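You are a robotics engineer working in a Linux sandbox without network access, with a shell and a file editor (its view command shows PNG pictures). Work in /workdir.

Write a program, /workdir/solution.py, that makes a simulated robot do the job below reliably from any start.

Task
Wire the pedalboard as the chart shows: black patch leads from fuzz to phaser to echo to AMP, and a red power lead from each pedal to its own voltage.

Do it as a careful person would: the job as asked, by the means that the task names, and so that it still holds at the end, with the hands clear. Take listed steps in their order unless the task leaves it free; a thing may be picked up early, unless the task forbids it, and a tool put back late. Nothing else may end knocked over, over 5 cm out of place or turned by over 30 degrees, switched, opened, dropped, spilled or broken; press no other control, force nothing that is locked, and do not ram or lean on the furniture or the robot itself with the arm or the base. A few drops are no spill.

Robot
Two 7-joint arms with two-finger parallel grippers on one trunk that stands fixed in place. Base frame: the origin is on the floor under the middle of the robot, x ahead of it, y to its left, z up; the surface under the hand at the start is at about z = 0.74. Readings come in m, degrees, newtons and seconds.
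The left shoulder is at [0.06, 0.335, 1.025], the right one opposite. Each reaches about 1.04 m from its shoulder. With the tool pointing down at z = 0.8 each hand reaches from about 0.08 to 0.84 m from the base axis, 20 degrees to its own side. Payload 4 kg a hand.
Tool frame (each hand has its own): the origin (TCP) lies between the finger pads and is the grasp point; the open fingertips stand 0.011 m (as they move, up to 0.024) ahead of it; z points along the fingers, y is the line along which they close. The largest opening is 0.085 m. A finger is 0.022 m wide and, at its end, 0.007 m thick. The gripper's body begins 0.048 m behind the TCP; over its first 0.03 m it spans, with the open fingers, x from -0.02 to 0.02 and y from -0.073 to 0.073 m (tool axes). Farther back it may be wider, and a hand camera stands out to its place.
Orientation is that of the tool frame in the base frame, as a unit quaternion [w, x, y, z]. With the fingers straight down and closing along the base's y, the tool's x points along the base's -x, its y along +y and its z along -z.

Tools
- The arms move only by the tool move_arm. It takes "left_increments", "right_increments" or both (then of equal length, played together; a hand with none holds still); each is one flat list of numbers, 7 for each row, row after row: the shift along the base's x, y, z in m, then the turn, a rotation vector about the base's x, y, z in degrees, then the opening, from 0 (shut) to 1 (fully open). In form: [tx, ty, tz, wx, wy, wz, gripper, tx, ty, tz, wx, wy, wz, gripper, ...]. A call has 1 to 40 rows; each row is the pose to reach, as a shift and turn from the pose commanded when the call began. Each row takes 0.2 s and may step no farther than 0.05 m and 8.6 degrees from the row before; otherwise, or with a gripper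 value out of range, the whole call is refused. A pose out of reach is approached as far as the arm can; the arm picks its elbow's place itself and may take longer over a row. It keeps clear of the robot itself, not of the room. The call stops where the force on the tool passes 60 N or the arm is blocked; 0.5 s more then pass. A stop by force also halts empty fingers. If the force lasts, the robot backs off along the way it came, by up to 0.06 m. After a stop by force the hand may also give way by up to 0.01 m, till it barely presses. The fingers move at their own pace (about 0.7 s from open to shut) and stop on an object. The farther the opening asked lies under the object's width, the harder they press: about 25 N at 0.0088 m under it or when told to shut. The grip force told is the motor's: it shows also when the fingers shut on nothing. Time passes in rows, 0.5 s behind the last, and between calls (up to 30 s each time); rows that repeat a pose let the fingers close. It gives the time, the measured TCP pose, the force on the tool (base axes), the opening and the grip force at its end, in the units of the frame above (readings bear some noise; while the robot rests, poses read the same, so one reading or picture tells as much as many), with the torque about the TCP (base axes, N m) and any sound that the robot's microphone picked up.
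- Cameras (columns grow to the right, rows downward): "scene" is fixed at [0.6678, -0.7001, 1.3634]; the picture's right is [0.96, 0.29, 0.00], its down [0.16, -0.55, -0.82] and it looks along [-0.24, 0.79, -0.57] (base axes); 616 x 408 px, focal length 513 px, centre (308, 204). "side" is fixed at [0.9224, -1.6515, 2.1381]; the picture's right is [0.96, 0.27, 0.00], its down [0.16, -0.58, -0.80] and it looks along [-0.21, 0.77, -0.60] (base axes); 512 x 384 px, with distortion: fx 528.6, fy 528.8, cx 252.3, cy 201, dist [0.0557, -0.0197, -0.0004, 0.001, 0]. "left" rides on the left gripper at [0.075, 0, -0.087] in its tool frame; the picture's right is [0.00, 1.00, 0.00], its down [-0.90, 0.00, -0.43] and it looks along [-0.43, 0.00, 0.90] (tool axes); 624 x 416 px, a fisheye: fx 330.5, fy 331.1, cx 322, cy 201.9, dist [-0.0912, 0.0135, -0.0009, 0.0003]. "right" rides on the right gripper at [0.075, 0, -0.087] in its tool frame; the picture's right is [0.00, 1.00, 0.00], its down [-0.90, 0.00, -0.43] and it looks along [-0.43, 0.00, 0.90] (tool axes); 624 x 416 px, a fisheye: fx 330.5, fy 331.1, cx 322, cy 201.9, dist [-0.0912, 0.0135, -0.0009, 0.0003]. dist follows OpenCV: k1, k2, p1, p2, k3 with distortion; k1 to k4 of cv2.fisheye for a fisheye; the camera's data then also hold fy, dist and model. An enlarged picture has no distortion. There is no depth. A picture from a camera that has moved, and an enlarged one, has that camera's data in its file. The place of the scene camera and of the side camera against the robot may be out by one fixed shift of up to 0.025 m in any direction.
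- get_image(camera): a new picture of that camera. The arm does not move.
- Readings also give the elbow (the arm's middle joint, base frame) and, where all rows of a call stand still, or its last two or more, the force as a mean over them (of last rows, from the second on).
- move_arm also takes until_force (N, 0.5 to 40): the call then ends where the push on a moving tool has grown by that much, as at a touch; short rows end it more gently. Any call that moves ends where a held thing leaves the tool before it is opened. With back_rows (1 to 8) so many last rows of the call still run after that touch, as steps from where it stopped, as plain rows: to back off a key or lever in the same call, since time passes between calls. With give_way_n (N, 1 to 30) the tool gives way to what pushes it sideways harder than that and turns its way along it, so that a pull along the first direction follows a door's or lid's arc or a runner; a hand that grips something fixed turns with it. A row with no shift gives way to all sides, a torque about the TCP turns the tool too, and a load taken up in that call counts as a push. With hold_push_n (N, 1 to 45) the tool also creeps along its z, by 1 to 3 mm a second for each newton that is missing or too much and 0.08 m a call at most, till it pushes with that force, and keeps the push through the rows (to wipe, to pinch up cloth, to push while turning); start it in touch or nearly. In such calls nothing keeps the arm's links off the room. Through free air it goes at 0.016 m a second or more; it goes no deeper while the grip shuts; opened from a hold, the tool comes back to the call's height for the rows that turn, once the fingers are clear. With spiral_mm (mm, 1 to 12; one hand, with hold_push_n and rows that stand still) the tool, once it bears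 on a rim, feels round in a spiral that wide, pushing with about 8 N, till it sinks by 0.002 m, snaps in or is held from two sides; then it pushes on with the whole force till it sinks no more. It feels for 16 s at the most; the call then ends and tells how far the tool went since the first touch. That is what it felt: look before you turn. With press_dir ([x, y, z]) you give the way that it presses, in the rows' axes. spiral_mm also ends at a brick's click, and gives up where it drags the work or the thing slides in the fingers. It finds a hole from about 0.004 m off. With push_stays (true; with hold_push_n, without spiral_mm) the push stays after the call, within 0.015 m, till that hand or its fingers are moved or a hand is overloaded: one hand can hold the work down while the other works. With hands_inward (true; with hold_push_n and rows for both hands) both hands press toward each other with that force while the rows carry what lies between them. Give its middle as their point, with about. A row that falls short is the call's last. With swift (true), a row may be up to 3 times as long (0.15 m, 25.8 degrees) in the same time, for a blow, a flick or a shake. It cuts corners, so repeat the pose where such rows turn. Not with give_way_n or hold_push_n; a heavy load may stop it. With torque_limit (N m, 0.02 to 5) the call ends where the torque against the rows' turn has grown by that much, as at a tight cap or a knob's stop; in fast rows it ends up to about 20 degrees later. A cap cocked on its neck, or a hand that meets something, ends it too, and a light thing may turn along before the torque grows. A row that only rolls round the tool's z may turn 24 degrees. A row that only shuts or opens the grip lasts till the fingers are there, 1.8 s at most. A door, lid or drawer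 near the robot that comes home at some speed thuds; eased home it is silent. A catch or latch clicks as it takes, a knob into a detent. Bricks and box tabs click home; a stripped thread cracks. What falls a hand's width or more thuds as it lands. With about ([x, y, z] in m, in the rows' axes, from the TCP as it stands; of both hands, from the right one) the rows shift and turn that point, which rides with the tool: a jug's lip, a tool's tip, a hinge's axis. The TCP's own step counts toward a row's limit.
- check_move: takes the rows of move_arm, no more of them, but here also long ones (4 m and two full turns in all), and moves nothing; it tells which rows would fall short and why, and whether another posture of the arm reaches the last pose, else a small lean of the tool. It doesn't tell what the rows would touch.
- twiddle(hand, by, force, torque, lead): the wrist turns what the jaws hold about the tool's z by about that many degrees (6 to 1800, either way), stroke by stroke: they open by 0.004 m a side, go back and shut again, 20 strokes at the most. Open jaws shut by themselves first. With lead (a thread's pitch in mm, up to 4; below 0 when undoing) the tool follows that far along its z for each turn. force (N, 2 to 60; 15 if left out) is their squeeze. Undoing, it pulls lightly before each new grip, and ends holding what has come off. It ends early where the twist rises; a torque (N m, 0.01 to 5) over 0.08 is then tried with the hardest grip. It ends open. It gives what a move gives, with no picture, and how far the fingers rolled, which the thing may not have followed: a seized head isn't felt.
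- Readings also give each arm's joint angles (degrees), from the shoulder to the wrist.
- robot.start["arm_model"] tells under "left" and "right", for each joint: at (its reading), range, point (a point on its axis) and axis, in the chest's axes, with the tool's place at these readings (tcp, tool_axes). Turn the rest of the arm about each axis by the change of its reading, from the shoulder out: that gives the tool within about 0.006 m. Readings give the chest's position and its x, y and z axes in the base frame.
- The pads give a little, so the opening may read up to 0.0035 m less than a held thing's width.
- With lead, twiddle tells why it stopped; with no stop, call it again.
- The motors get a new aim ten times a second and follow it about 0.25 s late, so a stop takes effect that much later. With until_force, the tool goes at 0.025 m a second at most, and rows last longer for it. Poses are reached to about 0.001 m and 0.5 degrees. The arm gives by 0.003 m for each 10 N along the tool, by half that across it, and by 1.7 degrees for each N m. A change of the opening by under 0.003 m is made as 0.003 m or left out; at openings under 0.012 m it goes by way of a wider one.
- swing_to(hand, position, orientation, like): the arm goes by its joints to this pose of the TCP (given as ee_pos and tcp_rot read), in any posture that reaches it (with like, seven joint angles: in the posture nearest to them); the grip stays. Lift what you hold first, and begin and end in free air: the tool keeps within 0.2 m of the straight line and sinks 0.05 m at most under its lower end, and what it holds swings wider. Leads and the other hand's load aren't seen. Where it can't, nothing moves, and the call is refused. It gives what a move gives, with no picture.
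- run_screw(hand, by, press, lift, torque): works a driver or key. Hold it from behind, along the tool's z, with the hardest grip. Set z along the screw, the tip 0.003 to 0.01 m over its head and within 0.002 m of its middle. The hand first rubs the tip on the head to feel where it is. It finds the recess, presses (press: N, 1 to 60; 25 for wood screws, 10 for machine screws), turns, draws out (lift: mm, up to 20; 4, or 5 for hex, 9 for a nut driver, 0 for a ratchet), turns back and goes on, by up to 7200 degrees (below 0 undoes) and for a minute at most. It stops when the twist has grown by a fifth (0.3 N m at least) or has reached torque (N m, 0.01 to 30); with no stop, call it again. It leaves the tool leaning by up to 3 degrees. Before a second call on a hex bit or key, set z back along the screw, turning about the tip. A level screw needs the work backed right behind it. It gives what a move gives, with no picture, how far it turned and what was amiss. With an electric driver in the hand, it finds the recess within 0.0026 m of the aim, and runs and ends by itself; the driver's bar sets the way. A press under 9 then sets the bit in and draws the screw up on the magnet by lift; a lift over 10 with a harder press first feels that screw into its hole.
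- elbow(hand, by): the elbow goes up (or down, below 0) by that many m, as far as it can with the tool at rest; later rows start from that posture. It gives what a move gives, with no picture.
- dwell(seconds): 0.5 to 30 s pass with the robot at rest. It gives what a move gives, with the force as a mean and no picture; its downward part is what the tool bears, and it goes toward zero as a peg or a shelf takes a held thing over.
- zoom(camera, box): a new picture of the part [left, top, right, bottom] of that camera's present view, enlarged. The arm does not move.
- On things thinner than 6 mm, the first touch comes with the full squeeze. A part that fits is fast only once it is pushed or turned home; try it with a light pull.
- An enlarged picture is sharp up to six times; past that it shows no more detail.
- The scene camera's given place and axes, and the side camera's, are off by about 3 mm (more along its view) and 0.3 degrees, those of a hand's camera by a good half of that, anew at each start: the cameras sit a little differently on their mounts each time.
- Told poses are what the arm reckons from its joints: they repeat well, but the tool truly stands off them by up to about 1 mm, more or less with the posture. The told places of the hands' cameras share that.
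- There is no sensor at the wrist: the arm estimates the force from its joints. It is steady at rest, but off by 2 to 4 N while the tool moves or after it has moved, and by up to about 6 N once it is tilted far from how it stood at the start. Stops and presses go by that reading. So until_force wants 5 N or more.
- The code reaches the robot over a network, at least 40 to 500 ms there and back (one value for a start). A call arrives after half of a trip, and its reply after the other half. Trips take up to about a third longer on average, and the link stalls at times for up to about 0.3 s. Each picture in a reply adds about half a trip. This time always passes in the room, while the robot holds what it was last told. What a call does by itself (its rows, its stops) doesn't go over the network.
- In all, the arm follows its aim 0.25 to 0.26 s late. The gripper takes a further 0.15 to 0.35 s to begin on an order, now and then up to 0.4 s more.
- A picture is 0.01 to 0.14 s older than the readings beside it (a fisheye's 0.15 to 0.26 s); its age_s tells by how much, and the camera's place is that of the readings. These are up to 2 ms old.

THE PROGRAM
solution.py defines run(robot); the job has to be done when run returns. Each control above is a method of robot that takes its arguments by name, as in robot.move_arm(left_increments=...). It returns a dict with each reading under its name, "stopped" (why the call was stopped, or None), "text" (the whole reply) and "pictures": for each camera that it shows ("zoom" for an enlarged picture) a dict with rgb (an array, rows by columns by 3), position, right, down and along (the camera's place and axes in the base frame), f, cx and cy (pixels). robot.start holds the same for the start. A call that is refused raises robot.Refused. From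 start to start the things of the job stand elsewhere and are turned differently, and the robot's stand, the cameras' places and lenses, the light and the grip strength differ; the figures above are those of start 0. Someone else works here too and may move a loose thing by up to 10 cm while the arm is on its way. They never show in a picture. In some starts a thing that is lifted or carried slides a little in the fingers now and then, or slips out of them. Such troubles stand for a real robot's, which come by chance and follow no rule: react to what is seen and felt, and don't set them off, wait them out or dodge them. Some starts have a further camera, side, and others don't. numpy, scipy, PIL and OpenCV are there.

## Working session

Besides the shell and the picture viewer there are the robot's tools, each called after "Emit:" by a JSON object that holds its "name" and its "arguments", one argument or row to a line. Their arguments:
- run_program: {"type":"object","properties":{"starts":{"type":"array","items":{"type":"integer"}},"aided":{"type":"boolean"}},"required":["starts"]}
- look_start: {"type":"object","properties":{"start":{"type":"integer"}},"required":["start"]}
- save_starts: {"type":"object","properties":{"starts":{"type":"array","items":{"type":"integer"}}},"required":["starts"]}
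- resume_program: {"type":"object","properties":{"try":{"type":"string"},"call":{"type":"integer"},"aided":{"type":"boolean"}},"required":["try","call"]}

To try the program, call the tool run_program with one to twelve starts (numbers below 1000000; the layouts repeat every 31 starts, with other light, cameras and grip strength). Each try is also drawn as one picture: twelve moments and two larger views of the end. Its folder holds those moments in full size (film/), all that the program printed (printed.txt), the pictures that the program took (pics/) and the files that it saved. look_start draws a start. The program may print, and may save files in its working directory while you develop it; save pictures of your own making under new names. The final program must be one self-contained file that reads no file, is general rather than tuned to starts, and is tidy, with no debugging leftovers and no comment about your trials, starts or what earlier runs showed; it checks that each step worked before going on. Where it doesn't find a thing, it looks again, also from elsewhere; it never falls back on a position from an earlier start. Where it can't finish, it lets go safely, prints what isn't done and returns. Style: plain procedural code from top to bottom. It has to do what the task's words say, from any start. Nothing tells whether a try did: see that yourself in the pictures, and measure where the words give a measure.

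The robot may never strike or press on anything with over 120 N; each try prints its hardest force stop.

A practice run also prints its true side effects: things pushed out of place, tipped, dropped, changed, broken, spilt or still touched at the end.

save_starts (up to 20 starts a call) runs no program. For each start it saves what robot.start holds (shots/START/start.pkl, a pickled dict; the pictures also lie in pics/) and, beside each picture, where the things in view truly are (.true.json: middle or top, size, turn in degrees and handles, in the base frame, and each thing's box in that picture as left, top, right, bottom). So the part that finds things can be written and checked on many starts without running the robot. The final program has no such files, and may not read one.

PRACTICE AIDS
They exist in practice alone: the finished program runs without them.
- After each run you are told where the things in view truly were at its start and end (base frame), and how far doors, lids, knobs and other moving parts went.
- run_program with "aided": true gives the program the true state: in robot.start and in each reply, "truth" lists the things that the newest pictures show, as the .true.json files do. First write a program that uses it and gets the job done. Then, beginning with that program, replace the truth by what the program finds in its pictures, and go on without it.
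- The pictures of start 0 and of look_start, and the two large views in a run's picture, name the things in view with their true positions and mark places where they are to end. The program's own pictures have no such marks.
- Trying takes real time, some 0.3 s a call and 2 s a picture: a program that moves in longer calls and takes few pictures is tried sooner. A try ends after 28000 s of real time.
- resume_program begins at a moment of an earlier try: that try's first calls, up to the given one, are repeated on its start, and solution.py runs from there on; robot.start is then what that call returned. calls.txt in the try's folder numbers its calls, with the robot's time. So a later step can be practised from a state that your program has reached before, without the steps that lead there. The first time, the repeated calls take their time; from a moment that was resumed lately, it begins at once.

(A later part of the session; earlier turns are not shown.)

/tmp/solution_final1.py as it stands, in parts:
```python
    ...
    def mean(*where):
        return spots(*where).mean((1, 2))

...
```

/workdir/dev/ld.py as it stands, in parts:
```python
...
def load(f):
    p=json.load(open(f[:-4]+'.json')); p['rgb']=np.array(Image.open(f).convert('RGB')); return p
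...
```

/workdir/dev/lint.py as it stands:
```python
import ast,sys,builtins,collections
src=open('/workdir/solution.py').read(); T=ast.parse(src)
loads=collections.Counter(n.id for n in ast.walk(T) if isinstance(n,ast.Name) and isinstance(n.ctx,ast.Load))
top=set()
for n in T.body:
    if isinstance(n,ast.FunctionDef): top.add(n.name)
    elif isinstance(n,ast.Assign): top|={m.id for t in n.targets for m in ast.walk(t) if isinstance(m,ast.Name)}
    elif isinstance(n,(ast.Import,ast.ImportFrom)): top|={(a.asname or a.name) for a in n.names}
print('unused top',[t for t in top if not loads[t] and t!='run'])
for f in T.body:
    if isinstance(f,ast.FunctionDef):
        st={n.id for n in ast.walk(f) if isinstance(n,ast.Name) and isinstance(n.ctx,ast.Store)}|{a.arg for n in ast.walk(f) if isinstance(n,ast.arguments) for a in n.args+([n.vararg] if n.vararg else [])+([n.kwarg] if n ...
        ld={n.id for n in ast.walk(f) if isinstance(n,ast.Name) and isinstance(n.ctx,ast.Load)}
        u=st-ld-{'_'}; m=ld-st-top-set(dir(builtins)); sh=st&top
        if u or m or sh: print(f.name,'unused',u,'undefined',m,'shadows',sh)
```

View /tmp/m0.png

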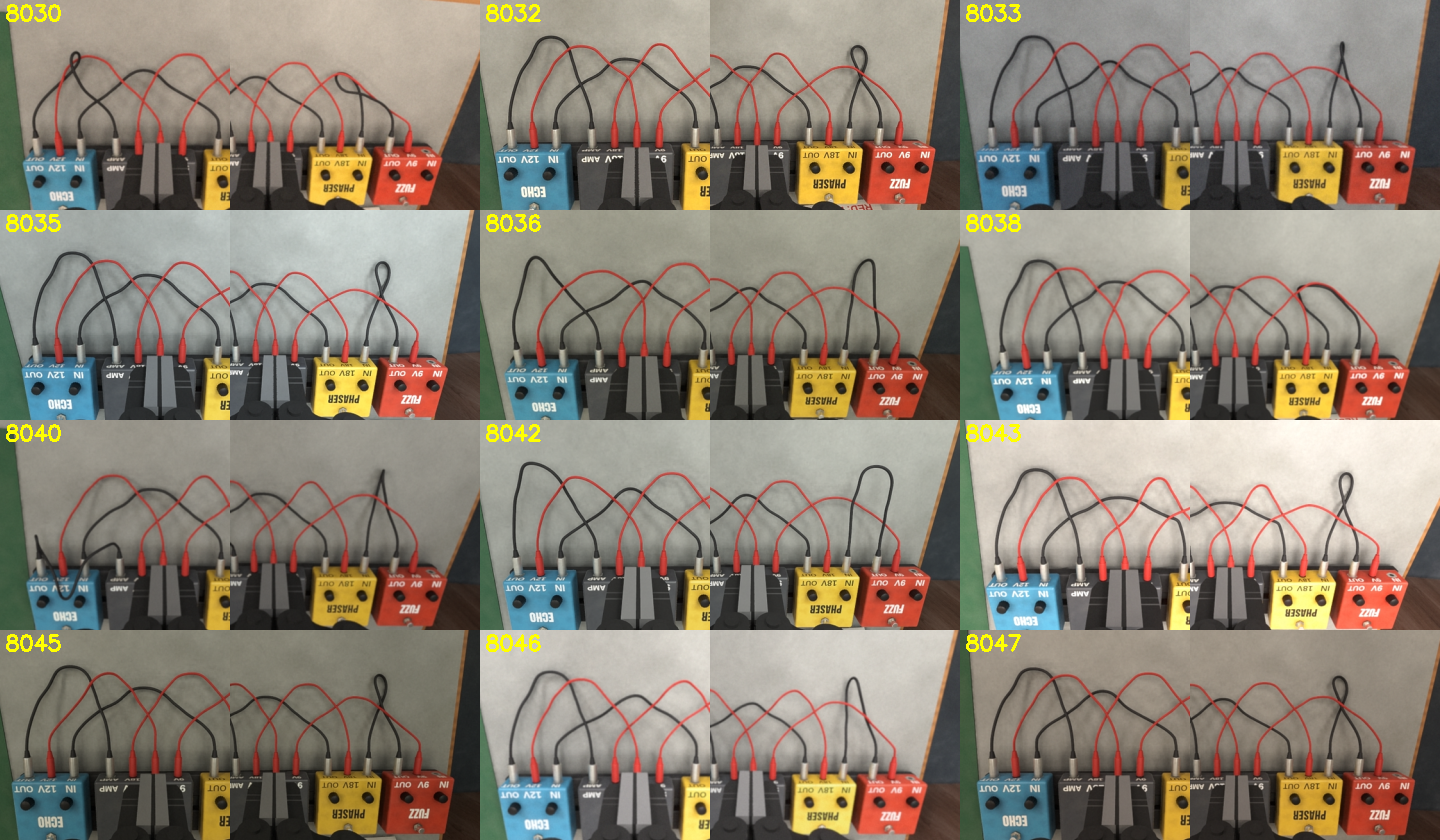

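Emit:
{"name": "run_program", "arguments": {
  "starts": [9041,9042,9044,9045,9046,9048,9050,9026,9031,9033,9040,9025]
}}

```text
start 9041: the program ran to its end; ended at 1252 s after 456 calls; force stops 0; side effects: none; picture: runs/042_start9041/film.png
truly, at the start (base frame, m): patch lead middle [0.368, 0.063, 0.743]; patch plug middle [0.424, -0.03, 0.746], turned -139.0 degrees; patch plug middle [0.451, -0.007, 0.746], turned -140.0 degrees; patch lead middle [0.395, 0.109, 0.743]; patch plug middle [0.465, 0.026, 0.746], turned -131.0 degrees; patch plug middle [0.488, 0.053, 0.746], turned -131.0 degrees; patch lead middle [0.404, 0.182, 0.743]; patch plug middle [0.486, 0.11, 0.746], turned -122.0 degrees; patch plug middle [0.504, 0.14, 0.746], turned -123.0 degrees; power lead middle [0.656, -0.203, 0.743]; power plug middle [0.595, -0.132, 0.745], turned 42.0 degrees; power plug middle [0.621, -0.109, 0.745], turned -137.0 degrees; power lead middle [0.66, 0.02, 0.746]; power plug middle [0.567, 0.045, 0.745], turned 69.0 degrees; power plug middle [0.58, 0.078, 0.745], turned -111.0 degrees; power lead middle [0.659, -0.098, 0.743]
truly, at the end (base frame, m): patch lead middle [0.659, -0.092, 0.783]; patch plug middle [0.691, 0.018, 0.786], turned 135.0 degrees; patch plug middle [0.777, -0.069, 0.786], turned 130.0 degrees; patch lead middle [0.595, -0.008, 0.774]; patch plug middle [0.58, 0.13, 0.786], turned -41.0 degrees; patch plug middle [0.729, -0.021, 0.786], turned -49.0 degrees; patch lead middle [0.468, 0.113, 0.775]; patch plug middle [0.495, 0.214, 0.786], turned -44.0 degrees; patch plug middle [0.532, 0.178, 0.786], turned -47.0 degrees; power lead middle [0.622, -0.052, 0.778]; power plug middle [0.636, 0.06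, 0.786], turned 150.0 degrees; power plug middle [0.746, -0.052, 0.786], turned -47.0 degrees; power lead middle [0.537, 0.032, 0.777]; power plug middle [0.549, 0.147, 0.786], turned 136.0 degrees; power plug middle [0.659, 0.035, 0.786], turned -48.0 degrees; power lead middle [0.487, 0.098, 0.776]
All six leads are connected.

start 9042: the program ran to its end; ended at 1304 s after 456 calls; force stops 0; side effects: none; picture: runs/042_start9042/film.png
truly, at the start (base frame, m): patch lead middle [0.372, 0.03, 0.743]; patch plug middle [0.44, -0.055, 0.746], turned -132.0 degrees; patch plug middle [0.464, -0.029, 0.746], turned -132.0 degrees; patch lead middle [0.429, 0.096, 0.743]; patch plug middle [0.49, 0.006, 0.746], turned -137.0 degrees; patch plug middle [0.516, 0.03, 0.746], turned -137.0 degrees; patch lead middle [0.501, 0.174, 0.743]; patch plug middle [0.555, 0.08, 0.746], turned -141.0 degrees; patch plug middle [0.582, 0.102, 0.746], turned -141.0 degrees; power lead middle [0.58, -0.181, 0.743]; power plug middle [0.502, -0.12, 0.745], turned 42.0 degrees; power plug middle [0.528, -0.097, 0.745], turned 42.0 degrees; power lead middle [0.757, -0.132, 0.744]; power plug middle [0.688, -0.065, 0.745], turned 42.0 degrees; power plug middle [0.715, -0.041, 0.745], turned 41.0 degrees; power lead middle [0.701, -0.067, 0.742]
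truly, at the end (base frame, m): patch lead middle [0.682, -0.063, 0.771]; patch plug middle [0.799, -0.035, 0.786], turned 134.0 degrees; patch plug middle [0.712, 0.053, 0.786], turned -35.0 degrees; patch lead middle [0.62, 0.024, 0.777]; patch plug middle [0.602, 0.164, 0.786], turned -40.0 degrees; patch plug middle [0.75, 0.013, 0.786], turned -46.0 degrees; patch lead middle [0.466, 0.159, 0.766]; patch plug middle [0.517, 0.249, 0.786], turned -36.0 degrees; patch plug middle [0.553, 0.212, 0.786], turned -45.0 degrees; power lead middle [0.502, 0.137, 0.775]; power plug middle [0.485, 0.265, 0.786], turned -74.0 degrees; power plug middle [0.633, 0.118, 0.786], turned -47.0 degrees; power lead middle [0.646, -0.022, 0.782]; power plug middle [0.657, 0.093, 0.786], turned 104.0 degrees; power plug middle [0.768, -0.017, 0.786], turned -46.0 degrees; power lead middle [0.59, 0.054, 0.784]
All six leads are connected.

start 9044: the program ran to its end; ended at 1242 s after 476 calls; force stops 0; side effects: none; picture: runs/042_start9044/film.png
truly, at the start (base frame, m): patch lead middle [0.259, -0.158, 0.743]; patch plug middle [0.232, -0.264, 0.746], turned 175.0 degrees; patch plug middle [0.267, -0.267, 0.746], turned 175.0 degrees; patch lead middle [0.317, -0.157, 0.743]; patch plug middle [0.3, -0.264, 0.746], turned -180.0 degrees; patch plug middle [0.335, -0.264, 0.746], turned -180.0 degrees; patch lead middle [0.466, -0.097, 0.743]; patch plug middle [0.414, -0.192, 0.746], turned 158.0 degrees; patch plug middle [0.446, -0.205, 0.746], turned 158.0 degrees; power lead middle [0.221, -0.559, 0.743]; power plug middle [0.239, -0.462, 0.745], turned -21.0 degrees; power plug middle [0.272, -0.475, 0.745], turned -21.0 degrees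; power lead middle [0.404, -0.422, 0.743]; power plug middle [0.374, -0.328, 0.745], turned 8.0 degrees; power plug middle [0.408, -0.323, 0.745], turned 7.0 degrees; power lead middle [0.448, -0.534, 0.743]
truly, at the end (base frame, m): patch lead middle [0.374, -0.501, 0.767]; patch plug middle [0.474, -0.563, 0.786], turned 89.0 degrees; patch plug middle [0.476, -0.44, 0.786], turned -89.0 degrees; patch lead middle [0.391, -0.386, 0.775]; patch plug middle [0.475, -0.283, 0.786], turned 91.0 degrees; patch plug middle [0.475, -0.495, 0.786], turned -77.0 degrees; patch lead middle [0.373, -0.195, 0.765]; patch plug middle [0.477, -0.215, 0.786], turned -82.0 degrees; patch plug middle [0.476, -0.163, 0.786], turned -89.0 degrees; power lead middle [0.377, -0.45, 0.778]; power plug middle [0.466, -0.372, 0.786], turned 93.0 degrees; power plug middle [0.465, -0.529, 0.786], turned 85.0 degrees; power lead middle [0.388, -0.232, 0.775]; power plug middle [0.467, -0.129, 0.786], turned 172.0 degrees; power plug middle [0.465, -0.338, 0.786], turned -94.0 degrees; power lead middle [0.379, -0.323, 0.781]
All six leads are connected.

start 9045: the program ran to its end; ended at 1254 s after 438 calls; force stops 0; side effects: none; picture: runs/042_start9045/film.png
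truly, at the start (base frame, m): patch lead middle [0.301, 0.076, 0.743]; patch plug middle [0.378, -0.001, 0.746], turned -126.0 degrees; patch plug middle [0.399, 0.028, 0.746], turned -126.0 degrees; patch lead middle [0.349, 0.182, 0.743]; patch plug middle [0.402, 0.087, 0.746], turned -142.0 degrees; patch plug middle [0.43, 0.109, 0.746], turned -142.0 degrees; patch lead middle [0.461, 0.205, 0.743]; patch plug middle [0.534, 0.124, 0.746], turned -129.0 degrees; patch plug middle [0.556, 0.152, 0.746], turned -129.0 degrees; power lead middle [0.594, -0.209, 0.743]; power plug middle [0.515, -0.149, 0.745], turned 42.0 degrees; power plug middle [0.546, -0.121, 0.745], turned 37.0 degrees; power lead middle [0.507, -0.118, 0.743]; power plug middle [0.454, -0.034, 0.745], turned 22.0 degrees; power plug middle [0.487, -0.021, 0.745], turned -49.0 degrees; power lead middle [0.711, -0.052, 0.743]
truly, at the end (base frame, m): patch lead middle [0.657, -0.029, 0.767]; patch plug middle [0.771, 0.002, 0.786], turned 136.0 degrees; patch plug middle [0.681, 0.086, 0.786], turned 126.0 degrees; patch lead middle [0.593, 0.063, 0.77]; patch plug middle [0.566, 0.192, 0.786], turned 6.0 degrees; patch plug middle [0.721, 0.049, 0.786], turned -43.0 degrees; patch lead middle [0.429, 0.177, 0.772]; patch plug middle [0.477, 0.273, 0.786], turned -10.0 degrees; patch plug middle [0.515, 0.238, 0.786], turned -43.0 degrees; power lead middle [0.629, 0.017, 0.782]; power plug middle [0.739, 0.017, 0.786], turned 137.0 degrees; power plug middle [0.624, 0.124, 0.786], turned -46.0 degrees; power lead middle [0.531, 0.09, 0.776]; power plug middle [0.534, 0.208, 0.786], turned 154.0 degrees; power plug middle [0.649, 0.102, 0.786], turned -43.0 degrees; power lead middle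 [0.468, 0.163, 0.782]
All six leads are connected.

start 9046: the program ran to its end; ended at 1031 s after 429 calls; force stops 0; side effects: none; picture: runs/042_start9046/film.png
truly, at the start (base frame, m): patch lead middle [0.347, 0.16, 0.743]; patch plug middle [0.396, 0.063, 0.746], turned -144.0 degrees; patch plug middle [0.424, 0.083, 0.746], turned -145.0 degrees; patch lead middle [0.424, 0.157, 0.743]; patch plug middle [0.487, 0.068, 0.746], turned -135.0 degrees; patch plug middle [0.512, 0.093, 0.746], turned -136.0 degrees; patch lead middle [0.439, 0.213, 0.743]; patch plug middle [0.517, 0.136, 0.746], turned -125.0 degrees; patch plug middle [0.537, 0.165, 0.746], turned -125.0 degrees; power lead middle [0.58, -0.11, 0.743]; power plug middle [0.506, -0.044, 0.745], turned 38.0 degrees; power plug middle [0.534, -0.023, 0.745], turned 38.0 degrees; power lead middle [0.663, -0.052, 0.743]; power plug middle [0.576, -0.005, 0.745], turned 51.0 degrees; power plug middle [0.598, 0.022, 0.745], turned 51.0 degrees; power lead middle [0.711, -0.009, 0.743]
truly, at the end (base frame, m): patch lead middle [0.718, -0.024, 0.777]; patch plug middle [0.722, 0.098, 0.786], turned -15.0 degrees; patch plug middle [0.821, 0.024, 0.786], turned -38.0 degrees; patch lead middle [0.629, 0.062, 0.774]; patch plug middle [0.596, 0.191, 0.786], turned 144.0 degrees; patch plug middle [0.766, 0.065, 0.786], turned 137.0 degrees; patch lead middle [0.462, 0.161, 0.78]; patch plug middle [0.5, 0.263, 0.786], turned -34.0 degrees; patch plug middle [0.541, 0.231, 0.786], turned -37.0 degrees; power lead middle [0.669, 0.013, 0.784]; power plug middle [0.661, 0.13, 0.786], turned -88.0 degrees; power plug middle [0.788, 0.036, 0.786], turned -37.0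 degrees; power lead middle [0.505, 0.151, 0.769]; power plug middle [0.467, 0.274, 0.786], turned -69.0 degrees; power plug middle [0.634, 0.15, 0.786], turned -38.0 degrees; power lead middle [0.579, 0.086, 0.777]
All six leads are connected.

start 9048: the program ran to its end; ended at 1104 s after 452 calls; force stops 0; side effects: none; picture: runs/042_start9048/film.png
truly, at the start (base frame, m): patch lead middle [0.248, -0.069, 0.743]; patch plug middle [0.236, -0.177, 0.746], turned -177.0 degrees; patch plug middle [0.27, -0.175, 0.747], turned -78.0 degrees; patch lead middle [0.288, -0.18, 0.743]; patch plug middle [0.263, -0.287, 0.746], turned -170.0 degrees; patch plug middle [0.297, -0.281, 0.746], turned -170.0 degrees; patch lead middle [0.394, -0.174, 0.743]; patch plug middle [0.353, -0.275, 0.746], turned 167.0 degrees; patch plug middle [0.387, -0.283, 0.746], turned 167.0 degrees; power lead middle [0.238, -0.521, 0.743]; power plug middle [0.217, -0.424, 0.745], turned 2.0 degrees; power plug middle [0.252, -0.423, 0.745], turned 2.0 degrees; power lead middle [0.294, -0.506, 0.743]; power plug middle [0.29, -0.408, 0.745], turned -8.0 degrees; power plug middle [0.324, -0.412, 0.745], turned -7.0 degrees; power lead middle [0.375, -0.546, 0.743]
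truly, at the end (base frame, m): patch lead middle [0.398, -0.393, 0.765]; patch plug middle [0.487, -0.494, 0.786], turned -87.0 degrees; patch plug middle [0.478, -0.283, 0.786], turned -84.0 degrees; patch lead middle [0.386, -0.49, 0.772]; patch plug middle [0.488, -0.562, 0.786], turned 90.0 degrees; patch plug middle [0.485, -0.439, 0.786], turned 87.0 degrees; patch lead middle [0.37, -0.191, 0.768]; patch plug middle [0.476, -0.214, 0.786], turned 91.0 degrees; patch plug middle [0.474, -0.162, 0.786], turned -79.0 degrees; power lead middle [0.394, -0.451, 0.773]; power plug middle [0.478, -0.529, 0.786], turned 94.0 degrees; power plug middle [0.472, -0.372, 0.786], turned -87.0 degrees; power lead middle [0.385, -0.332, 0.763]; power plug middle [0.467, -0.249, 0.786], turned 95.0 degrees; power plug middle [0.473, -0.405, 0.786], turned -106.0 degrees; power lead middle [0.393, -0.236, 0.764]
All six leads are connected.

start 9050: the program ran to its end; ended at 1161 s after 424 calls; force stops 0; side effects: none; picture: runs/042_start9050/film.png
truly, at the start (base frame, m): patch lead middle [0.255, 0.08, 0.743]; patch plug middle [0.316, -0.01, 0.746], turned -137.0 degrees; patch plug middle [0.341, 0.014, 0.747], turned 129.0 degrees; patch lead middle [0.358, 0.011, 0.743]; patch plug middle [0.431, -0.07, 0.746], turned -129.0 degrees; patch plug middle [0.453, -0.043, 0.746], turned -129.0 degrees; patch lead middle [0.438, 0.091, 0.743]; patch plug middle [0.48, -0.01, 0.746], turned -148.0 degrees; patch plug middle [0.509, 0.008, 0.746], turned -149.0 degrees; power lead middle [0.513, -0.247, 0.741]; power plug middle [0.47, -0.158, 0.745], turned -165.0 degrees; power plug middle [0.504, -0.149, 0.745], turned -165.0 degrees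; power lead middle [0.617, -0.237, 0.743]; power plug middle [0.577, -0.146, 0.745], turned 13.0 degrees; power plug middle [0.611, -0.138, 0.745], turned 14.0 degrees; power lead middle [0.657, -0.107, 0.743]
truly, at the end (base frame, m): patch lead middle [0.553, -0.06, 0.776]; patch plug middle [0.53, 0.074, 0.786], turned -31.0 degrees; patch plug middle [0.685, -0.07, 0.786], turned -44.0 degrees; patch lead middle [0.627, -0.145, 0.781]; patch plug middle [0.646, -0.032, 0.786], turned -40.0 degrees; patch plug middle [0.735, -0.116, 0.786], turned -44.0 degrees; patch lead middle [0.396, 0.065, 0.766]; patch plug middle [0.443, 0.157, 0.786], turned 137.0 degrees; patch plug middle [0.481, 0.122, 0.786], turned -22.0 degrees; power lead middle [0.597, -0.117, 0.768]; power plug middle [0.589, 0.007, 0.786], turned 138.0 degrees; power plug middle [0.703, -0.101, 0.786], turned 142.0 degrees; power lead middle [0.493, -0.021, 0.78]; power plug middle [0.614, -0.016, 0.786], turned 142.0 degrees; power plug middle [0.498, 0.091, 0.786], turned -43.0 degrees; power lead middle [0.436, 0.048, 0.765]
All six leads are connected.

start 9026: the program ran to its end; ended at 1203 s after 471 calls; force stops 0; side effects: none; picture: runs/042_start9026/film.png
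truly, at the start (base frame, m): patch lead middle [0.303, 0.006, 0.743]; patch plug middle [0.345, -0.095, 0.746], turned -148.0 degrees; patch plug middle [0.374, -0.076, 0.746], turned 43.0 degrees; patch lead middle [0.391, -0.053, 0.743]; patch plug middle [0.45, -0.146, 0.746], turned -131.0 degrees; patch plug middle [0.473, -0.12, 0.746], turned -132.0 degrees; patch lead middle [0.402, 0.061, 0.743]; patch plug middle [0.473, -0.02, 0.746], turned -129.0 degrees; patch plug middle [0.496, 0.007, 0.746], turned -130.0 degrees; power lead middle [0.582, -0.288, 0.743]; power plug middle [0.496, -0.239, 0.745], turned 50.0 degrees; power plug middle [0.519, -0.213, 0.745], turned 50.0 degrees; power lead middle [0.69, -0.278, 0.754]; power plug middle [0.631, -0.212, 0.745], turned 38.0 degrees; power plug middle [0.657, -0.191, 0.745], turned -142.0 degrees; power lead middle [0.653, -0.197, 0.743]
truly, at the end (base frame, m): patch lead middle [0.564, -0.126, 0.767]; patch plug middle [0.698, -0.134, 0.786], turned -32.0 degrees; patch plug middle [0.543, 0.01, 0.786], turned -40.0 degrees; patch lead middle [0.631, -0.207, 0.766]; patch plug middle [0.748, -0.18, 0.786], turned -38.0 degrees; patch plug middle [0.658, -0.096, 0.786], turned -41.0 degrees; patch lead middle [0.408, -0.001, 0.768]; patch plug middle [0.455, 0.092, 0.786], turned -29.0 degrees; patch plug middle [0.494, 0.057, 0.786], turned -43.0 degrees; power lead middle [0.51, -0.089, 0.765]; power plug middle [0.511, 0.026, 0.786], turned 136.0 degrees; power plug middle [0.626, -0.08, 0.786], turned -46.0 degrees; power lead middle [0.456, -0.006, 0.778]; power plug middle [0.424, 0.108, 0.786], turned 139.0 degrees; power plug middle [0.577, -0.034, 0.786], turned 140.0 degrees; power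 lead middle [0.618, -0.171, 0.779]
All six leads are connected.

start 9031: the program ran to its end; ended at 1634 s after 652 calls; force stops 0; side effects: none; picture: runs/042_start9031/film.png
truly, at the start (base frame, m): patch lead middle [0.262, -0.151, 0.743]; patch plug middle [0.218, -0.251, 0.746], turned 166.0 degrees; patch plug middle [0.252, -0.259, 0.746], turned 166.0 degrees; patch lead middle [0.325, -0.137, 0.743]; patch plug middle [0.302, -0.244, 0.746], turned 177.0 degrees; patch plug middle [0.337, -0.245, 0.746], turned 177.0 degrees; patch lead middle [0.385, -0.116, 0.743]; patch plug middle [0.368, -0.223, 0.746], turned 180.0 degrees; patch plug middle [0.403, -0.223, 0.746], turned 180.0 degrees; power lead middle [0.254, -0.462, 0.743]; power plug middle [0.215, -0.372, 0.745], turned 13.0 degrees; power plug middle [0.249, -0.364, 0.745], turned 13.0 degrees; power lead middle [0.333, -0.443, 0.743]; power plug middle [0.301, -0.351, 0.745], turned 11.0 degrees; power plug middle [0.335, -0.344, 0.745], turned -169.0 degrees; power lead middle [0.402, -0.498, 0.742]
truly, at the end (base frame, m): patch lead middle [0.333, -0.453, 0.777]; patch plug middle [0.431, -0.395, 0.786], turned 91.0 degrees; patch plug middle [0.432, -0.517, 0.786], turned 89.0 degrees; patch lead middle [0.359, -0.345, 0.773]; patch plug middle [0.43, -0.238, 0.786], turned 88.0 degrees; patch plug middle [0.43, -0.449, 0.786], turned 57.0 degrees; patch lead middle [0.324, -0.145, 0.769]; patch plug middle [0.43, -0.169, 0.786], turned -84.0 degrees; patch plug middle [0.429, -0.117, 0.786], turned -88.0 degrees; power lead middle [0.332, -0.272, 0.775]; power plug middle [0.419, -0.204, 0.786], turned 88.0 degrees; power plug middle [0.42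, -0.36, 0.786], turned -91.0 degrees; power lead middle [0.335, -0.403, 0.771]; power plug middle [0.421, -0.483, 0.786], turned -157.0 degrees; power plug middle [0.421, -0.327, 0.786], turned -76.0 degrees; power lead middle [0.346, -0.195, 0.779]
All six leads are connected.

start 9033: the program ran to its end; ended at 1343 s after 545 calls; force stops 0; side effects: none; picture: runs/042_start9033/film.png
truly, at the start (base frame, m): patch lead middle [0.304, 0.091, 0.743]; patch plug middle [0.379, 0.012, 0.746], turned -127.0 degrees; patch plug middle [0.4, 0.039, 0.747], turned 14.0 degrees; patch lead middle [0.426, 0.052, 0.743]; patch plug middle [0.462, -0.052, 0.746], turned -141.0 degrees; patch plug middle [0.49, -0.03, 0.746], turned -141.0 degrees; patch lead middle [0.48, 0.112, 0.743]; patch plug middle [0.521, 0.012, 0.746], turned -149.0 degrees; patch plug middle [0.551, 0.03, 0.746], turned -149.0 degrees; power lead middle [0.618, -0.249, 0.743]; power plug middle [0.562, -0.168, 0.745], turned 24.0 degrees; power plug middle [0.593, -0.154, 0.745], turned -155.0 degrees; power lead middle [0.628, -0.157, 0.743]; power plug middle [0.558, -0.087, 0.745], turned 36.0 degrees; power plug middle [0.587, -0.067, 0.745], turned -144.0 degrees; power lead middle [0.668, -0.12, 0.743]
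truly, at the end (base frame, m): patch lead middle [0.659, -0.123, 0.787]; patch plug middle [0.685, -0.011, 0.786], turned -42.0 degrees; patch plug middle [0.77, -0.099, 0.786], turned -46.0 degrees; patch lead middle [0.586, -0.032, 0.768]; patch plug middle [0.723, -0.05, 0.786], turned 112.0 degrees; patch plug middle [0.575, 0.102, 0.786], turned -43.0 degrees; patch lead middle [0.438, 0.098, 0.767]; patch plug middle [0.491, 0.187, 0.786], turned 83.0 degrees; patch plug middle [0.528, 0.151, 0.786], turned -46.0 degrees; power lead middle [0.634, -0.095, 0.774]; power plug middle [0.63, 0.031, 0.786], turned 135.0 degrees; power plug middle [0.74, -0.082, 0.786], turned 138.0 degrees; power lead middle [0.476, 0.077, 0.777]; power plug middle [0.461, 0.205, 0.786], turned -46.0 degrees; power plug middle [0.606, 0.055, 0.786], turned -61.0 degrees; power lead middle [0.549, 0.016, 0.773]
All six leads are connected.

start 9040: the program ran to its end; ended at 1118 s after 464 calls; force stops 0; side effects: none; picture: runs/042_start9040/film.png
truly, at the start (base frame, m): patch lead middle [0.338, 0.054, 0.743]; patch plug middle [0.368, -0.05, 0.746], turned -155.0 degrees; patch plug middle [0.4, -0.035, 0.746], turned -155.0 degrees; patch lead middle [0.344, 0.179, 0.743]; patch plug middle [0.407, 0.09, 0.746], turned 45.0 degrees; patch plug middle [0.432, 0.115, 0.747], turned 158.0 degrees; patch lead middle [0.441, 0.093, 0.743]; patch plug middle [0.483, -0.008, 0.746], turned -148.0 degrees; patch plug middle [0.513, 0.011, 0.746], turned -148.0 degrees; power lead middle [0.552, -0.203, 0.743]; power plug middle [0.465, -0.155, 0.745], turned 51.0 degrees; power plug middle [0.487, -0.128, 0.745], turned 51.0 degrees; power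 lead middle [0.626, -0.182, 0.743]; power plug middle [0.548, -0.121, 0.745], turned 41.0 degrees; power plug middle [0.575, -0.098, 0.745], turned 41.0 degrees; power lead middle [0.679, -0.099, 0.743]
truly, at the end (base frame, m): patch lead middle [0.629, -0.135, 0.781]; patch plug middle [0.648, -0.021, 0.786], turned -41.0 degrees; patch plug middle [0.737, -0.106, 0.786], turned -44.0 degrees; patch lead middle [0.55, -0.044, 0.777]; patch plug middle [0.535, 0.087, 0.786], turned 137.0 degrees; patch plug middle [0.687, -0.06, 0.786], turned -31.0 degrees; patch lead middle [0.393, 0.075, 0.775]; patch plug middle [0.485, 0.134, 0.786], turned 130.0 degrees; patch plug middle [0.448, 0.171, 0.786], turned -41.0 degrees; power lead middle [0.439, 0.059, 0.772]; power plug middle [0.416, 0.186, 0.786], turned 157.0 degrees; power plug middle [0.567, 0.042, 0.786], turned -44.0 degrees; power lead middle [0.584, -0.094, 0.792]; power plug middle [0.705, -0.09, 0.786], turned -32.0 degrees; power plug middle [0.591, 0.017, 0.786], turned -43.0 degrees; power lead middle [0.522, -0.022, 0.776]
All six leads are connected.

start 9025: the program ran to its end; ended at 1168 s after 515 calls; force stops 0; side effects: none; picture: runs/042_start9025/film.png
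truly, at the start (base frame, m): patch lead middle [0.263, -0.125, 0.743]; patch plug middle [0.227, -0.228, 0.746], turned 169.0 degrees; patch plug middle [0.262, -0.234, 0.746], turned 170.0 degrees; patch lead middle [0.313, -0.162, 0.743]; patch plug middle [0.301, -0.27, 0.746], turned -177.0 degrees; patch plug middle [0.336, -0.267, 0.746], turned -177.0 degrees; patch lead middle [0.426, -0.188, 0.743]; patch plug middle [0.417, -0.297, 0.746], turned -175.0 degrees; patch plug middle [0.452, -0.294, 0.746], turned -175.0 degrees; power lead middle [0.222, -0.581, 0.743]; power plug middle [0.236, -0.484, 0.745], turned -19.0 degrees; power plug middle [0.27, -0.495, 0.745], turned -19.0 degrees; power lead middle [0.333, -0.457, 0.745]; power plug middle [0.272, -0.377, 0.745], turned 27.0 degrees; power plug middle [0.304, -0.364, 0.745], turned 25.0 degrees; power lead middle [0.393, -0.51, 0.744]
truly, at the end (base frame, m): patch lead middle [0.371, -0.49, 0.769]; patch plug middle [0.473, -0.552, 0.786], turned 83.0 degrees; patch plug middle [0.473, -0.429, 0.786], turned -83.0 degrees; patch lead middle [0.391, -0.374, 0.774]; patch plug middle [0.476, -0.273, 0.786], turned 90.0 degrees; patch plug middle [0.474, -0.484, 0.786], turned 23.0 degrees; patch lead middle [0.379, -0.18, 0.767]; patch plug middle [0.479, -0.153, 0.786], turned -80.0 degrees; patch plug middle [0.478, -0.204, 0.786], turned -91.0 degrees; power lead middle [0.375, -0.438, 0.777]; power plug middle [0.465, -0.361, 0.786], turned 89.0 degrees; power plug middle [0.463, -0.518, 0.785], turned 140.0 degrees; power lead middle [0.387, -0.321, 0.771]; power plug middle [0.465, -0.395, 0.786], turned -91.0 degrees; power plug middle [0.468, -0.238, 0.786], turned -94.0 degrees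; power lead middle [0.391, -0.225, 0.776]
All six leads are connected.
```

```bash
cd /workdir; cat > /tmp/chk.py <<'E'
import numpy as np
D={
9041:[(0.691,0.018,0.777,-0.069),(0.58,0.13,0.729,-0.021),(0.495,0.214,0.532,0.178),(0.636,0.06,0.746,-0.052),(0.549,0.147,0.659,0.035)],
9042:[(0.799,-0.035,0.712,0.053),(0.602,0.164,0.75,0.013),(0.517,0.249,0.553,0.212),(0.485,0.265,0.633,0.118),(0.657,0.093,0.768,-0.017)],
9044:[(0.474,-0.563,0.476,-0.44),(0.475,-0.283,0.475,-0.495),(0.477,-0.215,0.476,-0.163),(0.466,-0.372,0.465,-0.529),(0.467,-0.129,0.465,-0.338)],
9045:[(0.771,0.002,0.681,0.086),(0.566,0.192,0.721,0.049),(0.477,0.273,0.515,0.238),(0.739,0.017,0.624,0.124),(0.534,0.208,0.649,0.102)],
9046:[(0.722,0.098,0.821,0.024),(0.596,0.191,0.766,0.065),(0.5,0.263,0.541,0.231),(0.661,0.13,0.788,0.036),(0.467,0.274,0.634,0.15)],
9048:[(0.487,-0.494,0.478,-0.283),(0.488,-0.562,0.485,-0.439),(0.476,-0.214,0.474,-0.162),(0.478,-0.529,0.472,-0.372),(0.467,-0.249,0.473,-0.405)],
9050:[(0.53,0.074,0.685,-0.07),(0.646,-0.032,0.735,-0.116),(0.443,0.157,0.481,0.122),(0.589,0.007,0.703,-0.101),(0.614,-0.016,0.498,0.091)],
9026:[(0.698,-0.134,0.543,0.01),(0.748,-0.18,0.658,-0.096),(0.455,0.092,0.494,0.057),(0.511,0.026,0.626,-0.08),(0.424,0.108,0.577,-0.034)],
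9031:[(0.431,-0.395,0.432,-0.517),(0.43,-0.238,0.43,-0.449),(0.43,-0.169,0.429,-0.117),(0.419,-0.204,0.42,-0.36),(0.421,-0.483,0.421,-0.327)],
9033:[(0.685,-0.011,0.77,-0.099),(0.723,-0.05,0.575,0.102),(0.491,0.187,0.528,0.151),(0.63,0.031,0.74,-0.082),(0.461,0.205,0.606,0.055)],
9040:[(0.648,-0.021,0.737,-0.106),(0.535,0.087,0.687,-0.06),(0.485,0.134,0.448,0.171),(0.416,0.186,0.567,0.042),(0.705,-0.09,0.591,0.017)],
9025:[(0.473,-0.552,0.473,-0.429),(0.476,-0.273,0.474,-0.484),(0.479,-0.153,0.478,-0.204),(0.465,-0.361,0.463,-0.518),(0.465,-0.395,0.468,-0.238)],
}
for k,v in D.items():
    v=np.array(v); sp=np.hypot(v[:,0]-v[:,2],v[:,1]-v[:,3])*1000
    P=v[:3].reshape(-1,2); c=P.mean(0); _,_,vt=np.linalg.svd(P-c); n=vt[1]
    off=(P-c)@n*1000; offp=(v[3:].reshape(-1,2)-c)@n*1000
    print(k,np.round(sp), 'patch off-line',np.round(abs(off).max(),1),'power',np.round(abs(offp),1))
E
python /tmp/chk.py; python - <<'E'
import glob,cv2,numpy as np,json
tiles=[]
for d in sorted(glob.glob('runs/042_*')):
    fs=sorted(glob.glob(d+'/pics/*zoom*.png'))[-2:]
    ims=[cv2.imread(f) for f in fs]
    ims=[cv2.resize(i,(400,400),interpolation=cv2.INTER_AREA) for i in ims[::-1]]
    t=np.hstack([ims[0][150:360,170:],ims[1][150:360,:250]]).copy(); cv2.putText(t,d[-4:],(5,20),0,0.7,(0,255,255),2); tiles.append(t)
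cv2.imwrite('/tmp/m0.png',np.vstack([np.hstack(tiles[i:i+3]) for i in (0,3,6,9)]))
# classify zooms: S survey, c close look, L line-up
for d in sorted(glob.glob('runs/04[012]_*')):
    s=''
    for f in sorted(glob.glob(d+'/pics/*zoom*.json'))[2:]:
        z=json.load(open(f))['position'][2]
        s+='S' if z>1.1 else 'c' if z>0.905 or not s or s[-1]=='S' else 'L'
    steps=s.replace('SS','|').split('|')
    print(d[-4:], 'lineups',sum('L' in x for x in steps),'look only',sum(x=='c' for x in steps),'blind',sum(x=='' for x in steps[1:-1]), s.replace('SS','|') if '042' in d else '')
E
```

```text
9041 [122. 212.  52. 157. 157.] patch off-line 0.6 power [ 9.2 10.1  9.5 10.5]
9042 [124. 211.  52. 209. 156.] patch off-line 0.8 power [11.4  9.9 10.4  9.1]
9044 [123. 212.  52. 157. 209.] patch off-line 0.9 power [ 9.4  9.7  9.6 10.6]
9045 [123. 211.  52. 157. 156.] patch off-line 0.5 power [11.1 10.3  9.5  9.6]
9046 [124. 212.  52. 158. 208.] patch off-line 0.7 power [10.3 10.2 10.3 10.4]
9048 [211. 123.  52. 157. 156.] patch off-line 0.9 power [ 9.6  9.8 10.2 10. ]
9050 [212. 122.  52. 157. 158.] patch off-line 1.1 power [ 9.7 10.8  9.5 10.5]
9026 [212. 123.  52. 156. 209.] patch off-line 0.6 power [10.5  9.8  9.7  9.5]
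9031 [122. 211.  52. 156. 156.] patch off-line 1.0 power [10.8 10.6 10.2  9.4]
9033 [122. 212.  52. 158. 209.] patch off-line 0.7 power [10.  10.   9.7 10.4]
9040 [123. 211.  52. 209. 156.] patch off-line 0.9 power [10.8 10.3 10.1 11.7]
9025 [123. 211.  51. 157. 157.] patch off-line 1.3 power [10.3  9.9  9.8  9.2]
7006 lineups 12 look only 2 blind 0 
7008 lineups 12 look only 0 blind 0 
7011 lineups 12 look only 2 blind 1 
7014 lineups 11 look only 1 blind 0 
7016 lineups 10 look only 2 blind 0 
7018 lineups 12 look only 1 blind 0 
7021 lineups 12 look only 1 blind 0 
7025 lineups 12 look only 3 blind 2 
7028 lineups 12 look only 1 blind 0 
7032 lineups 12 look only 1 blind 0 
7034 lineups 12 look only 3 blind 1 
7036 lineups 12 look only 1 blind 1 
8030 lineups 11 look only 0 blind 0 
8032 lineups 12 look only 0 blind 1 
8033 lineups 12 look only 2 blind 0 
8035 lineups 10 look only 0 blind 0 
8036 lineups 12 look only 1 blind 2 
8038 lineups 12 look only 3 blind 2 
8040 lineups 12 look only 0 blind 0 
8042 lineups 11 look only 5 blind 4 |cL|cL|cL|cL|cL|cL|c|c|cL|cL|c|c|cL|cL|||||c|cc|cL|
8043 lineups 12 look only 1 blind 0 
8045 lineups 12 look only 0 blind 2 
8046 lineups 12 look only 2 blind 0 
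8047 lineups 12 look only 1 blind 0 
9025 lineups 12 look only 2 blind 1 |cL|cL|cL|cL|c|cL|cL|cLL||c|cL|cL|cL|cL|cL|
9026 lineups 12 look only 2 blind 2 |cL|cL|c|cL|cL|c|cL|cL|cL|cL|cL|cL|||cL|cL|
9031 lineups 12 look only 4 blind 5 |cL|cL|c|cL|c|cL|c|cL|cL|cL|cL|cL||cL||||c|cL||cL|
9033 lineups 13 look only 3 blind 1 |cL|cL|c|cL|cL|cL|cL|c|c|cL|cL|cLLLLL|cL||cL|cL|cL|
9040 lineups 12 look only 3 blind 0 |cL|cL|c|c|cL|cL|c|cL|cL|cL|cL|cL|cL|cL|cL|
9041 lineups 12 look only 2 blind 1 |cL|cL|c|cL|cL|c|cL|cL|cL|cL|cL|cL|cL||cL|
9042 lineups 12 look only 2 blind 1 |cL|cL|cL|cL|c|c|cL|cL|cL|cL|cL|cL||cL|cL|
9044 lineups 12 look only 2 blind 0 |cL|cL|c|cL|cL|c|cL|cL|cL|cL|cL|cL|cL|cL|
9045 lineups 12 look only 1 blind 1 |cL|cL|c|cL|cL|cL|cL|cL|cL|cL|cL||cL|cL|
9046 lineups 12 look only 0 blind 1 |cL|cL||cL|cLL|cL|cL|cL|cL|cL|cL|cL|cL|
9048 lineups 11 look only 1 blind 0 |cL|cL|c|cL|cL|cL|cL|cL|cL|cL|cc|cL|cL|
9050 lineups 12 look only 1 blind 0 |cL|cL|c|cL|cL|cL|cL|cL|cL|cL|cL|cL|cL|
```

View /tmp/m0.png

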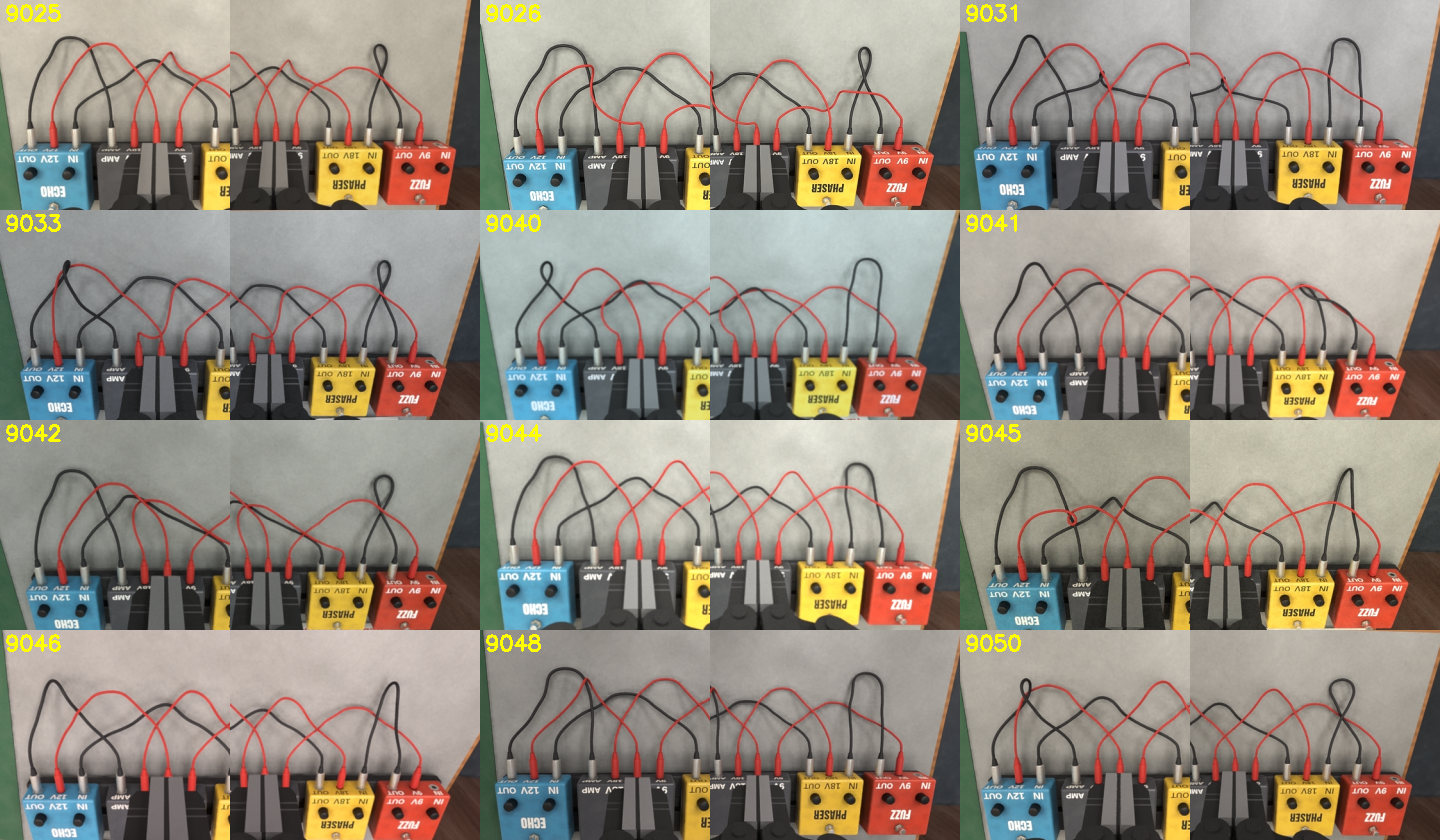

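```bash
cd /workdir && python - <<'E'
import glob,cv2,numpy as np,json
def seq(d):
    out=[];s=''
    for f in sorted(glob.glob(d+'/pics/*zoom*.json'))[2:]:
        z=json.load(open(f))['position'][2]
        k='S' if z>1.1 else 'c' if not s or s[-1]=='S' else 'L'
        s+=k; out.append((k,f[:-5]+'.png'))
    return s,out
s,o=seq('runs/042_start9033'); i=s.index('cLLLLL')
tiles=[]
for k,f in o[i:i+6]+o[i+7:i+10]+o[i+11:i+12]:
    im=cv2.resize(cv2.imread(f),(300,300),interpolation=cv2.INTER_AREA); cv2.putText(im,k+f.split('/')[-1][:3],(5,20),0,0.7,(0,255,255),2); tiles.append(im)
cv2.imwrite('/tmp/m0.png',np.vstack([np.hstack(tiles[:5]),np.hstack(tiles[5:10])]))
s,o=seq('runs/042_start9031')
S=[f for k,f in o if k=='S']; P=list(zip(S[::2],S[1::2]))[-12:]
tiles=[]
for a,b in P:
    ims=[cv2.resize(cv2.imread(f),(400,400),interpolation=cv2.INTER_AREA) for f in (b,a)]
    t=np.hstack([ims[0][110:340,120:],ims[1][110:340,:230]]).copy(); cv2.putText(t,a.split('/')[-1][:3],(5,20),0,0.7,(0,255,255),2); tiles.append(t)
cv2.imwrite('/tmp/m1.png',np.vstack([np.hstack(tiles[i:i+3]) for i in (0,3,6,9)]))
E
cmp solution.py runs/042_start9031/solution.py && echo same; grep -nE "#D|log\(|mark\(|open\(|truth|imwrite|pickle" solution.py; python dev/lint.py
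```

```text
same
1175:    tones = np.log(cv2.GaussianBlur(np.float32(picture['rgb']), (0, 0), 1.2) + 20)
unused top []
```

View /tmp/m0.png

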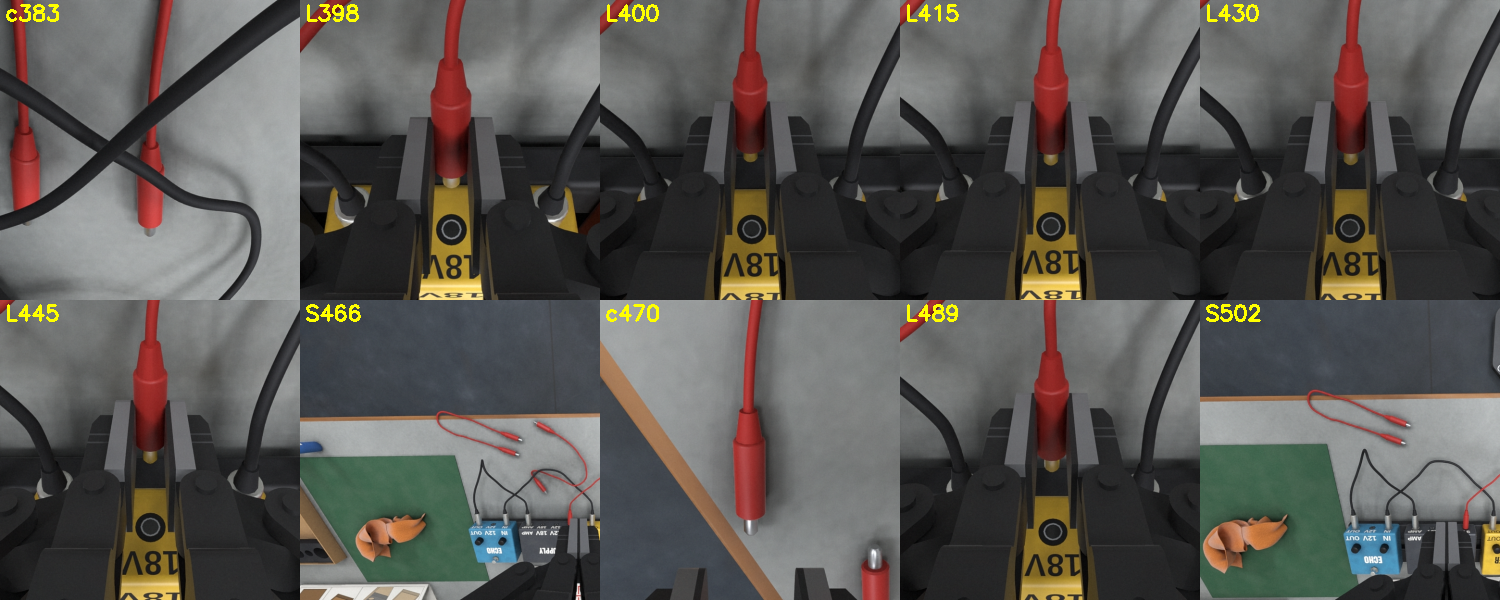

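View /tmp/m1.png

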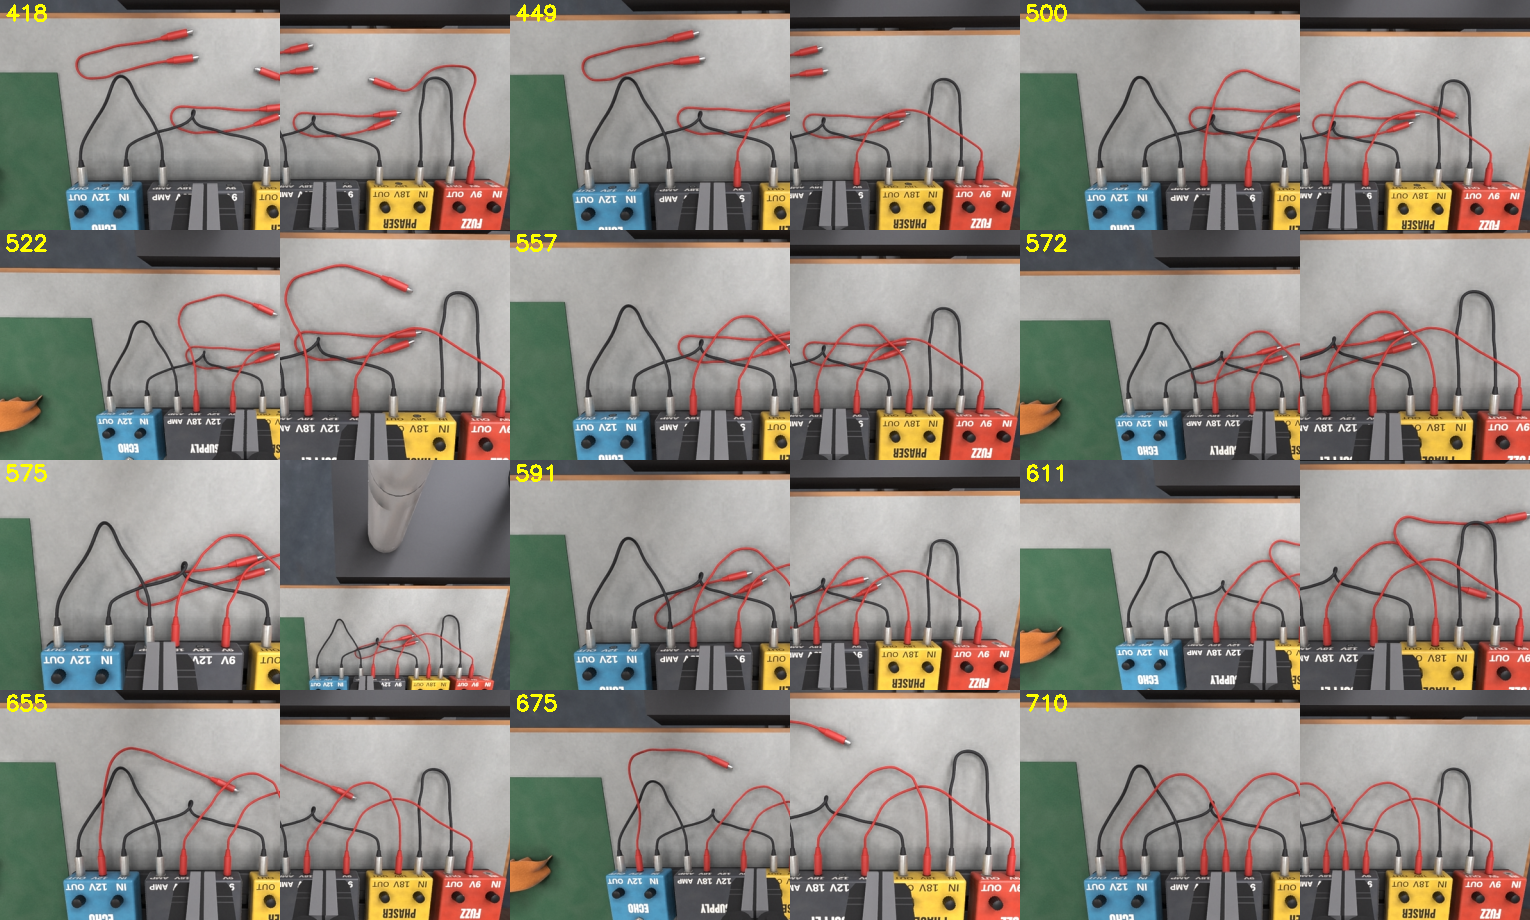

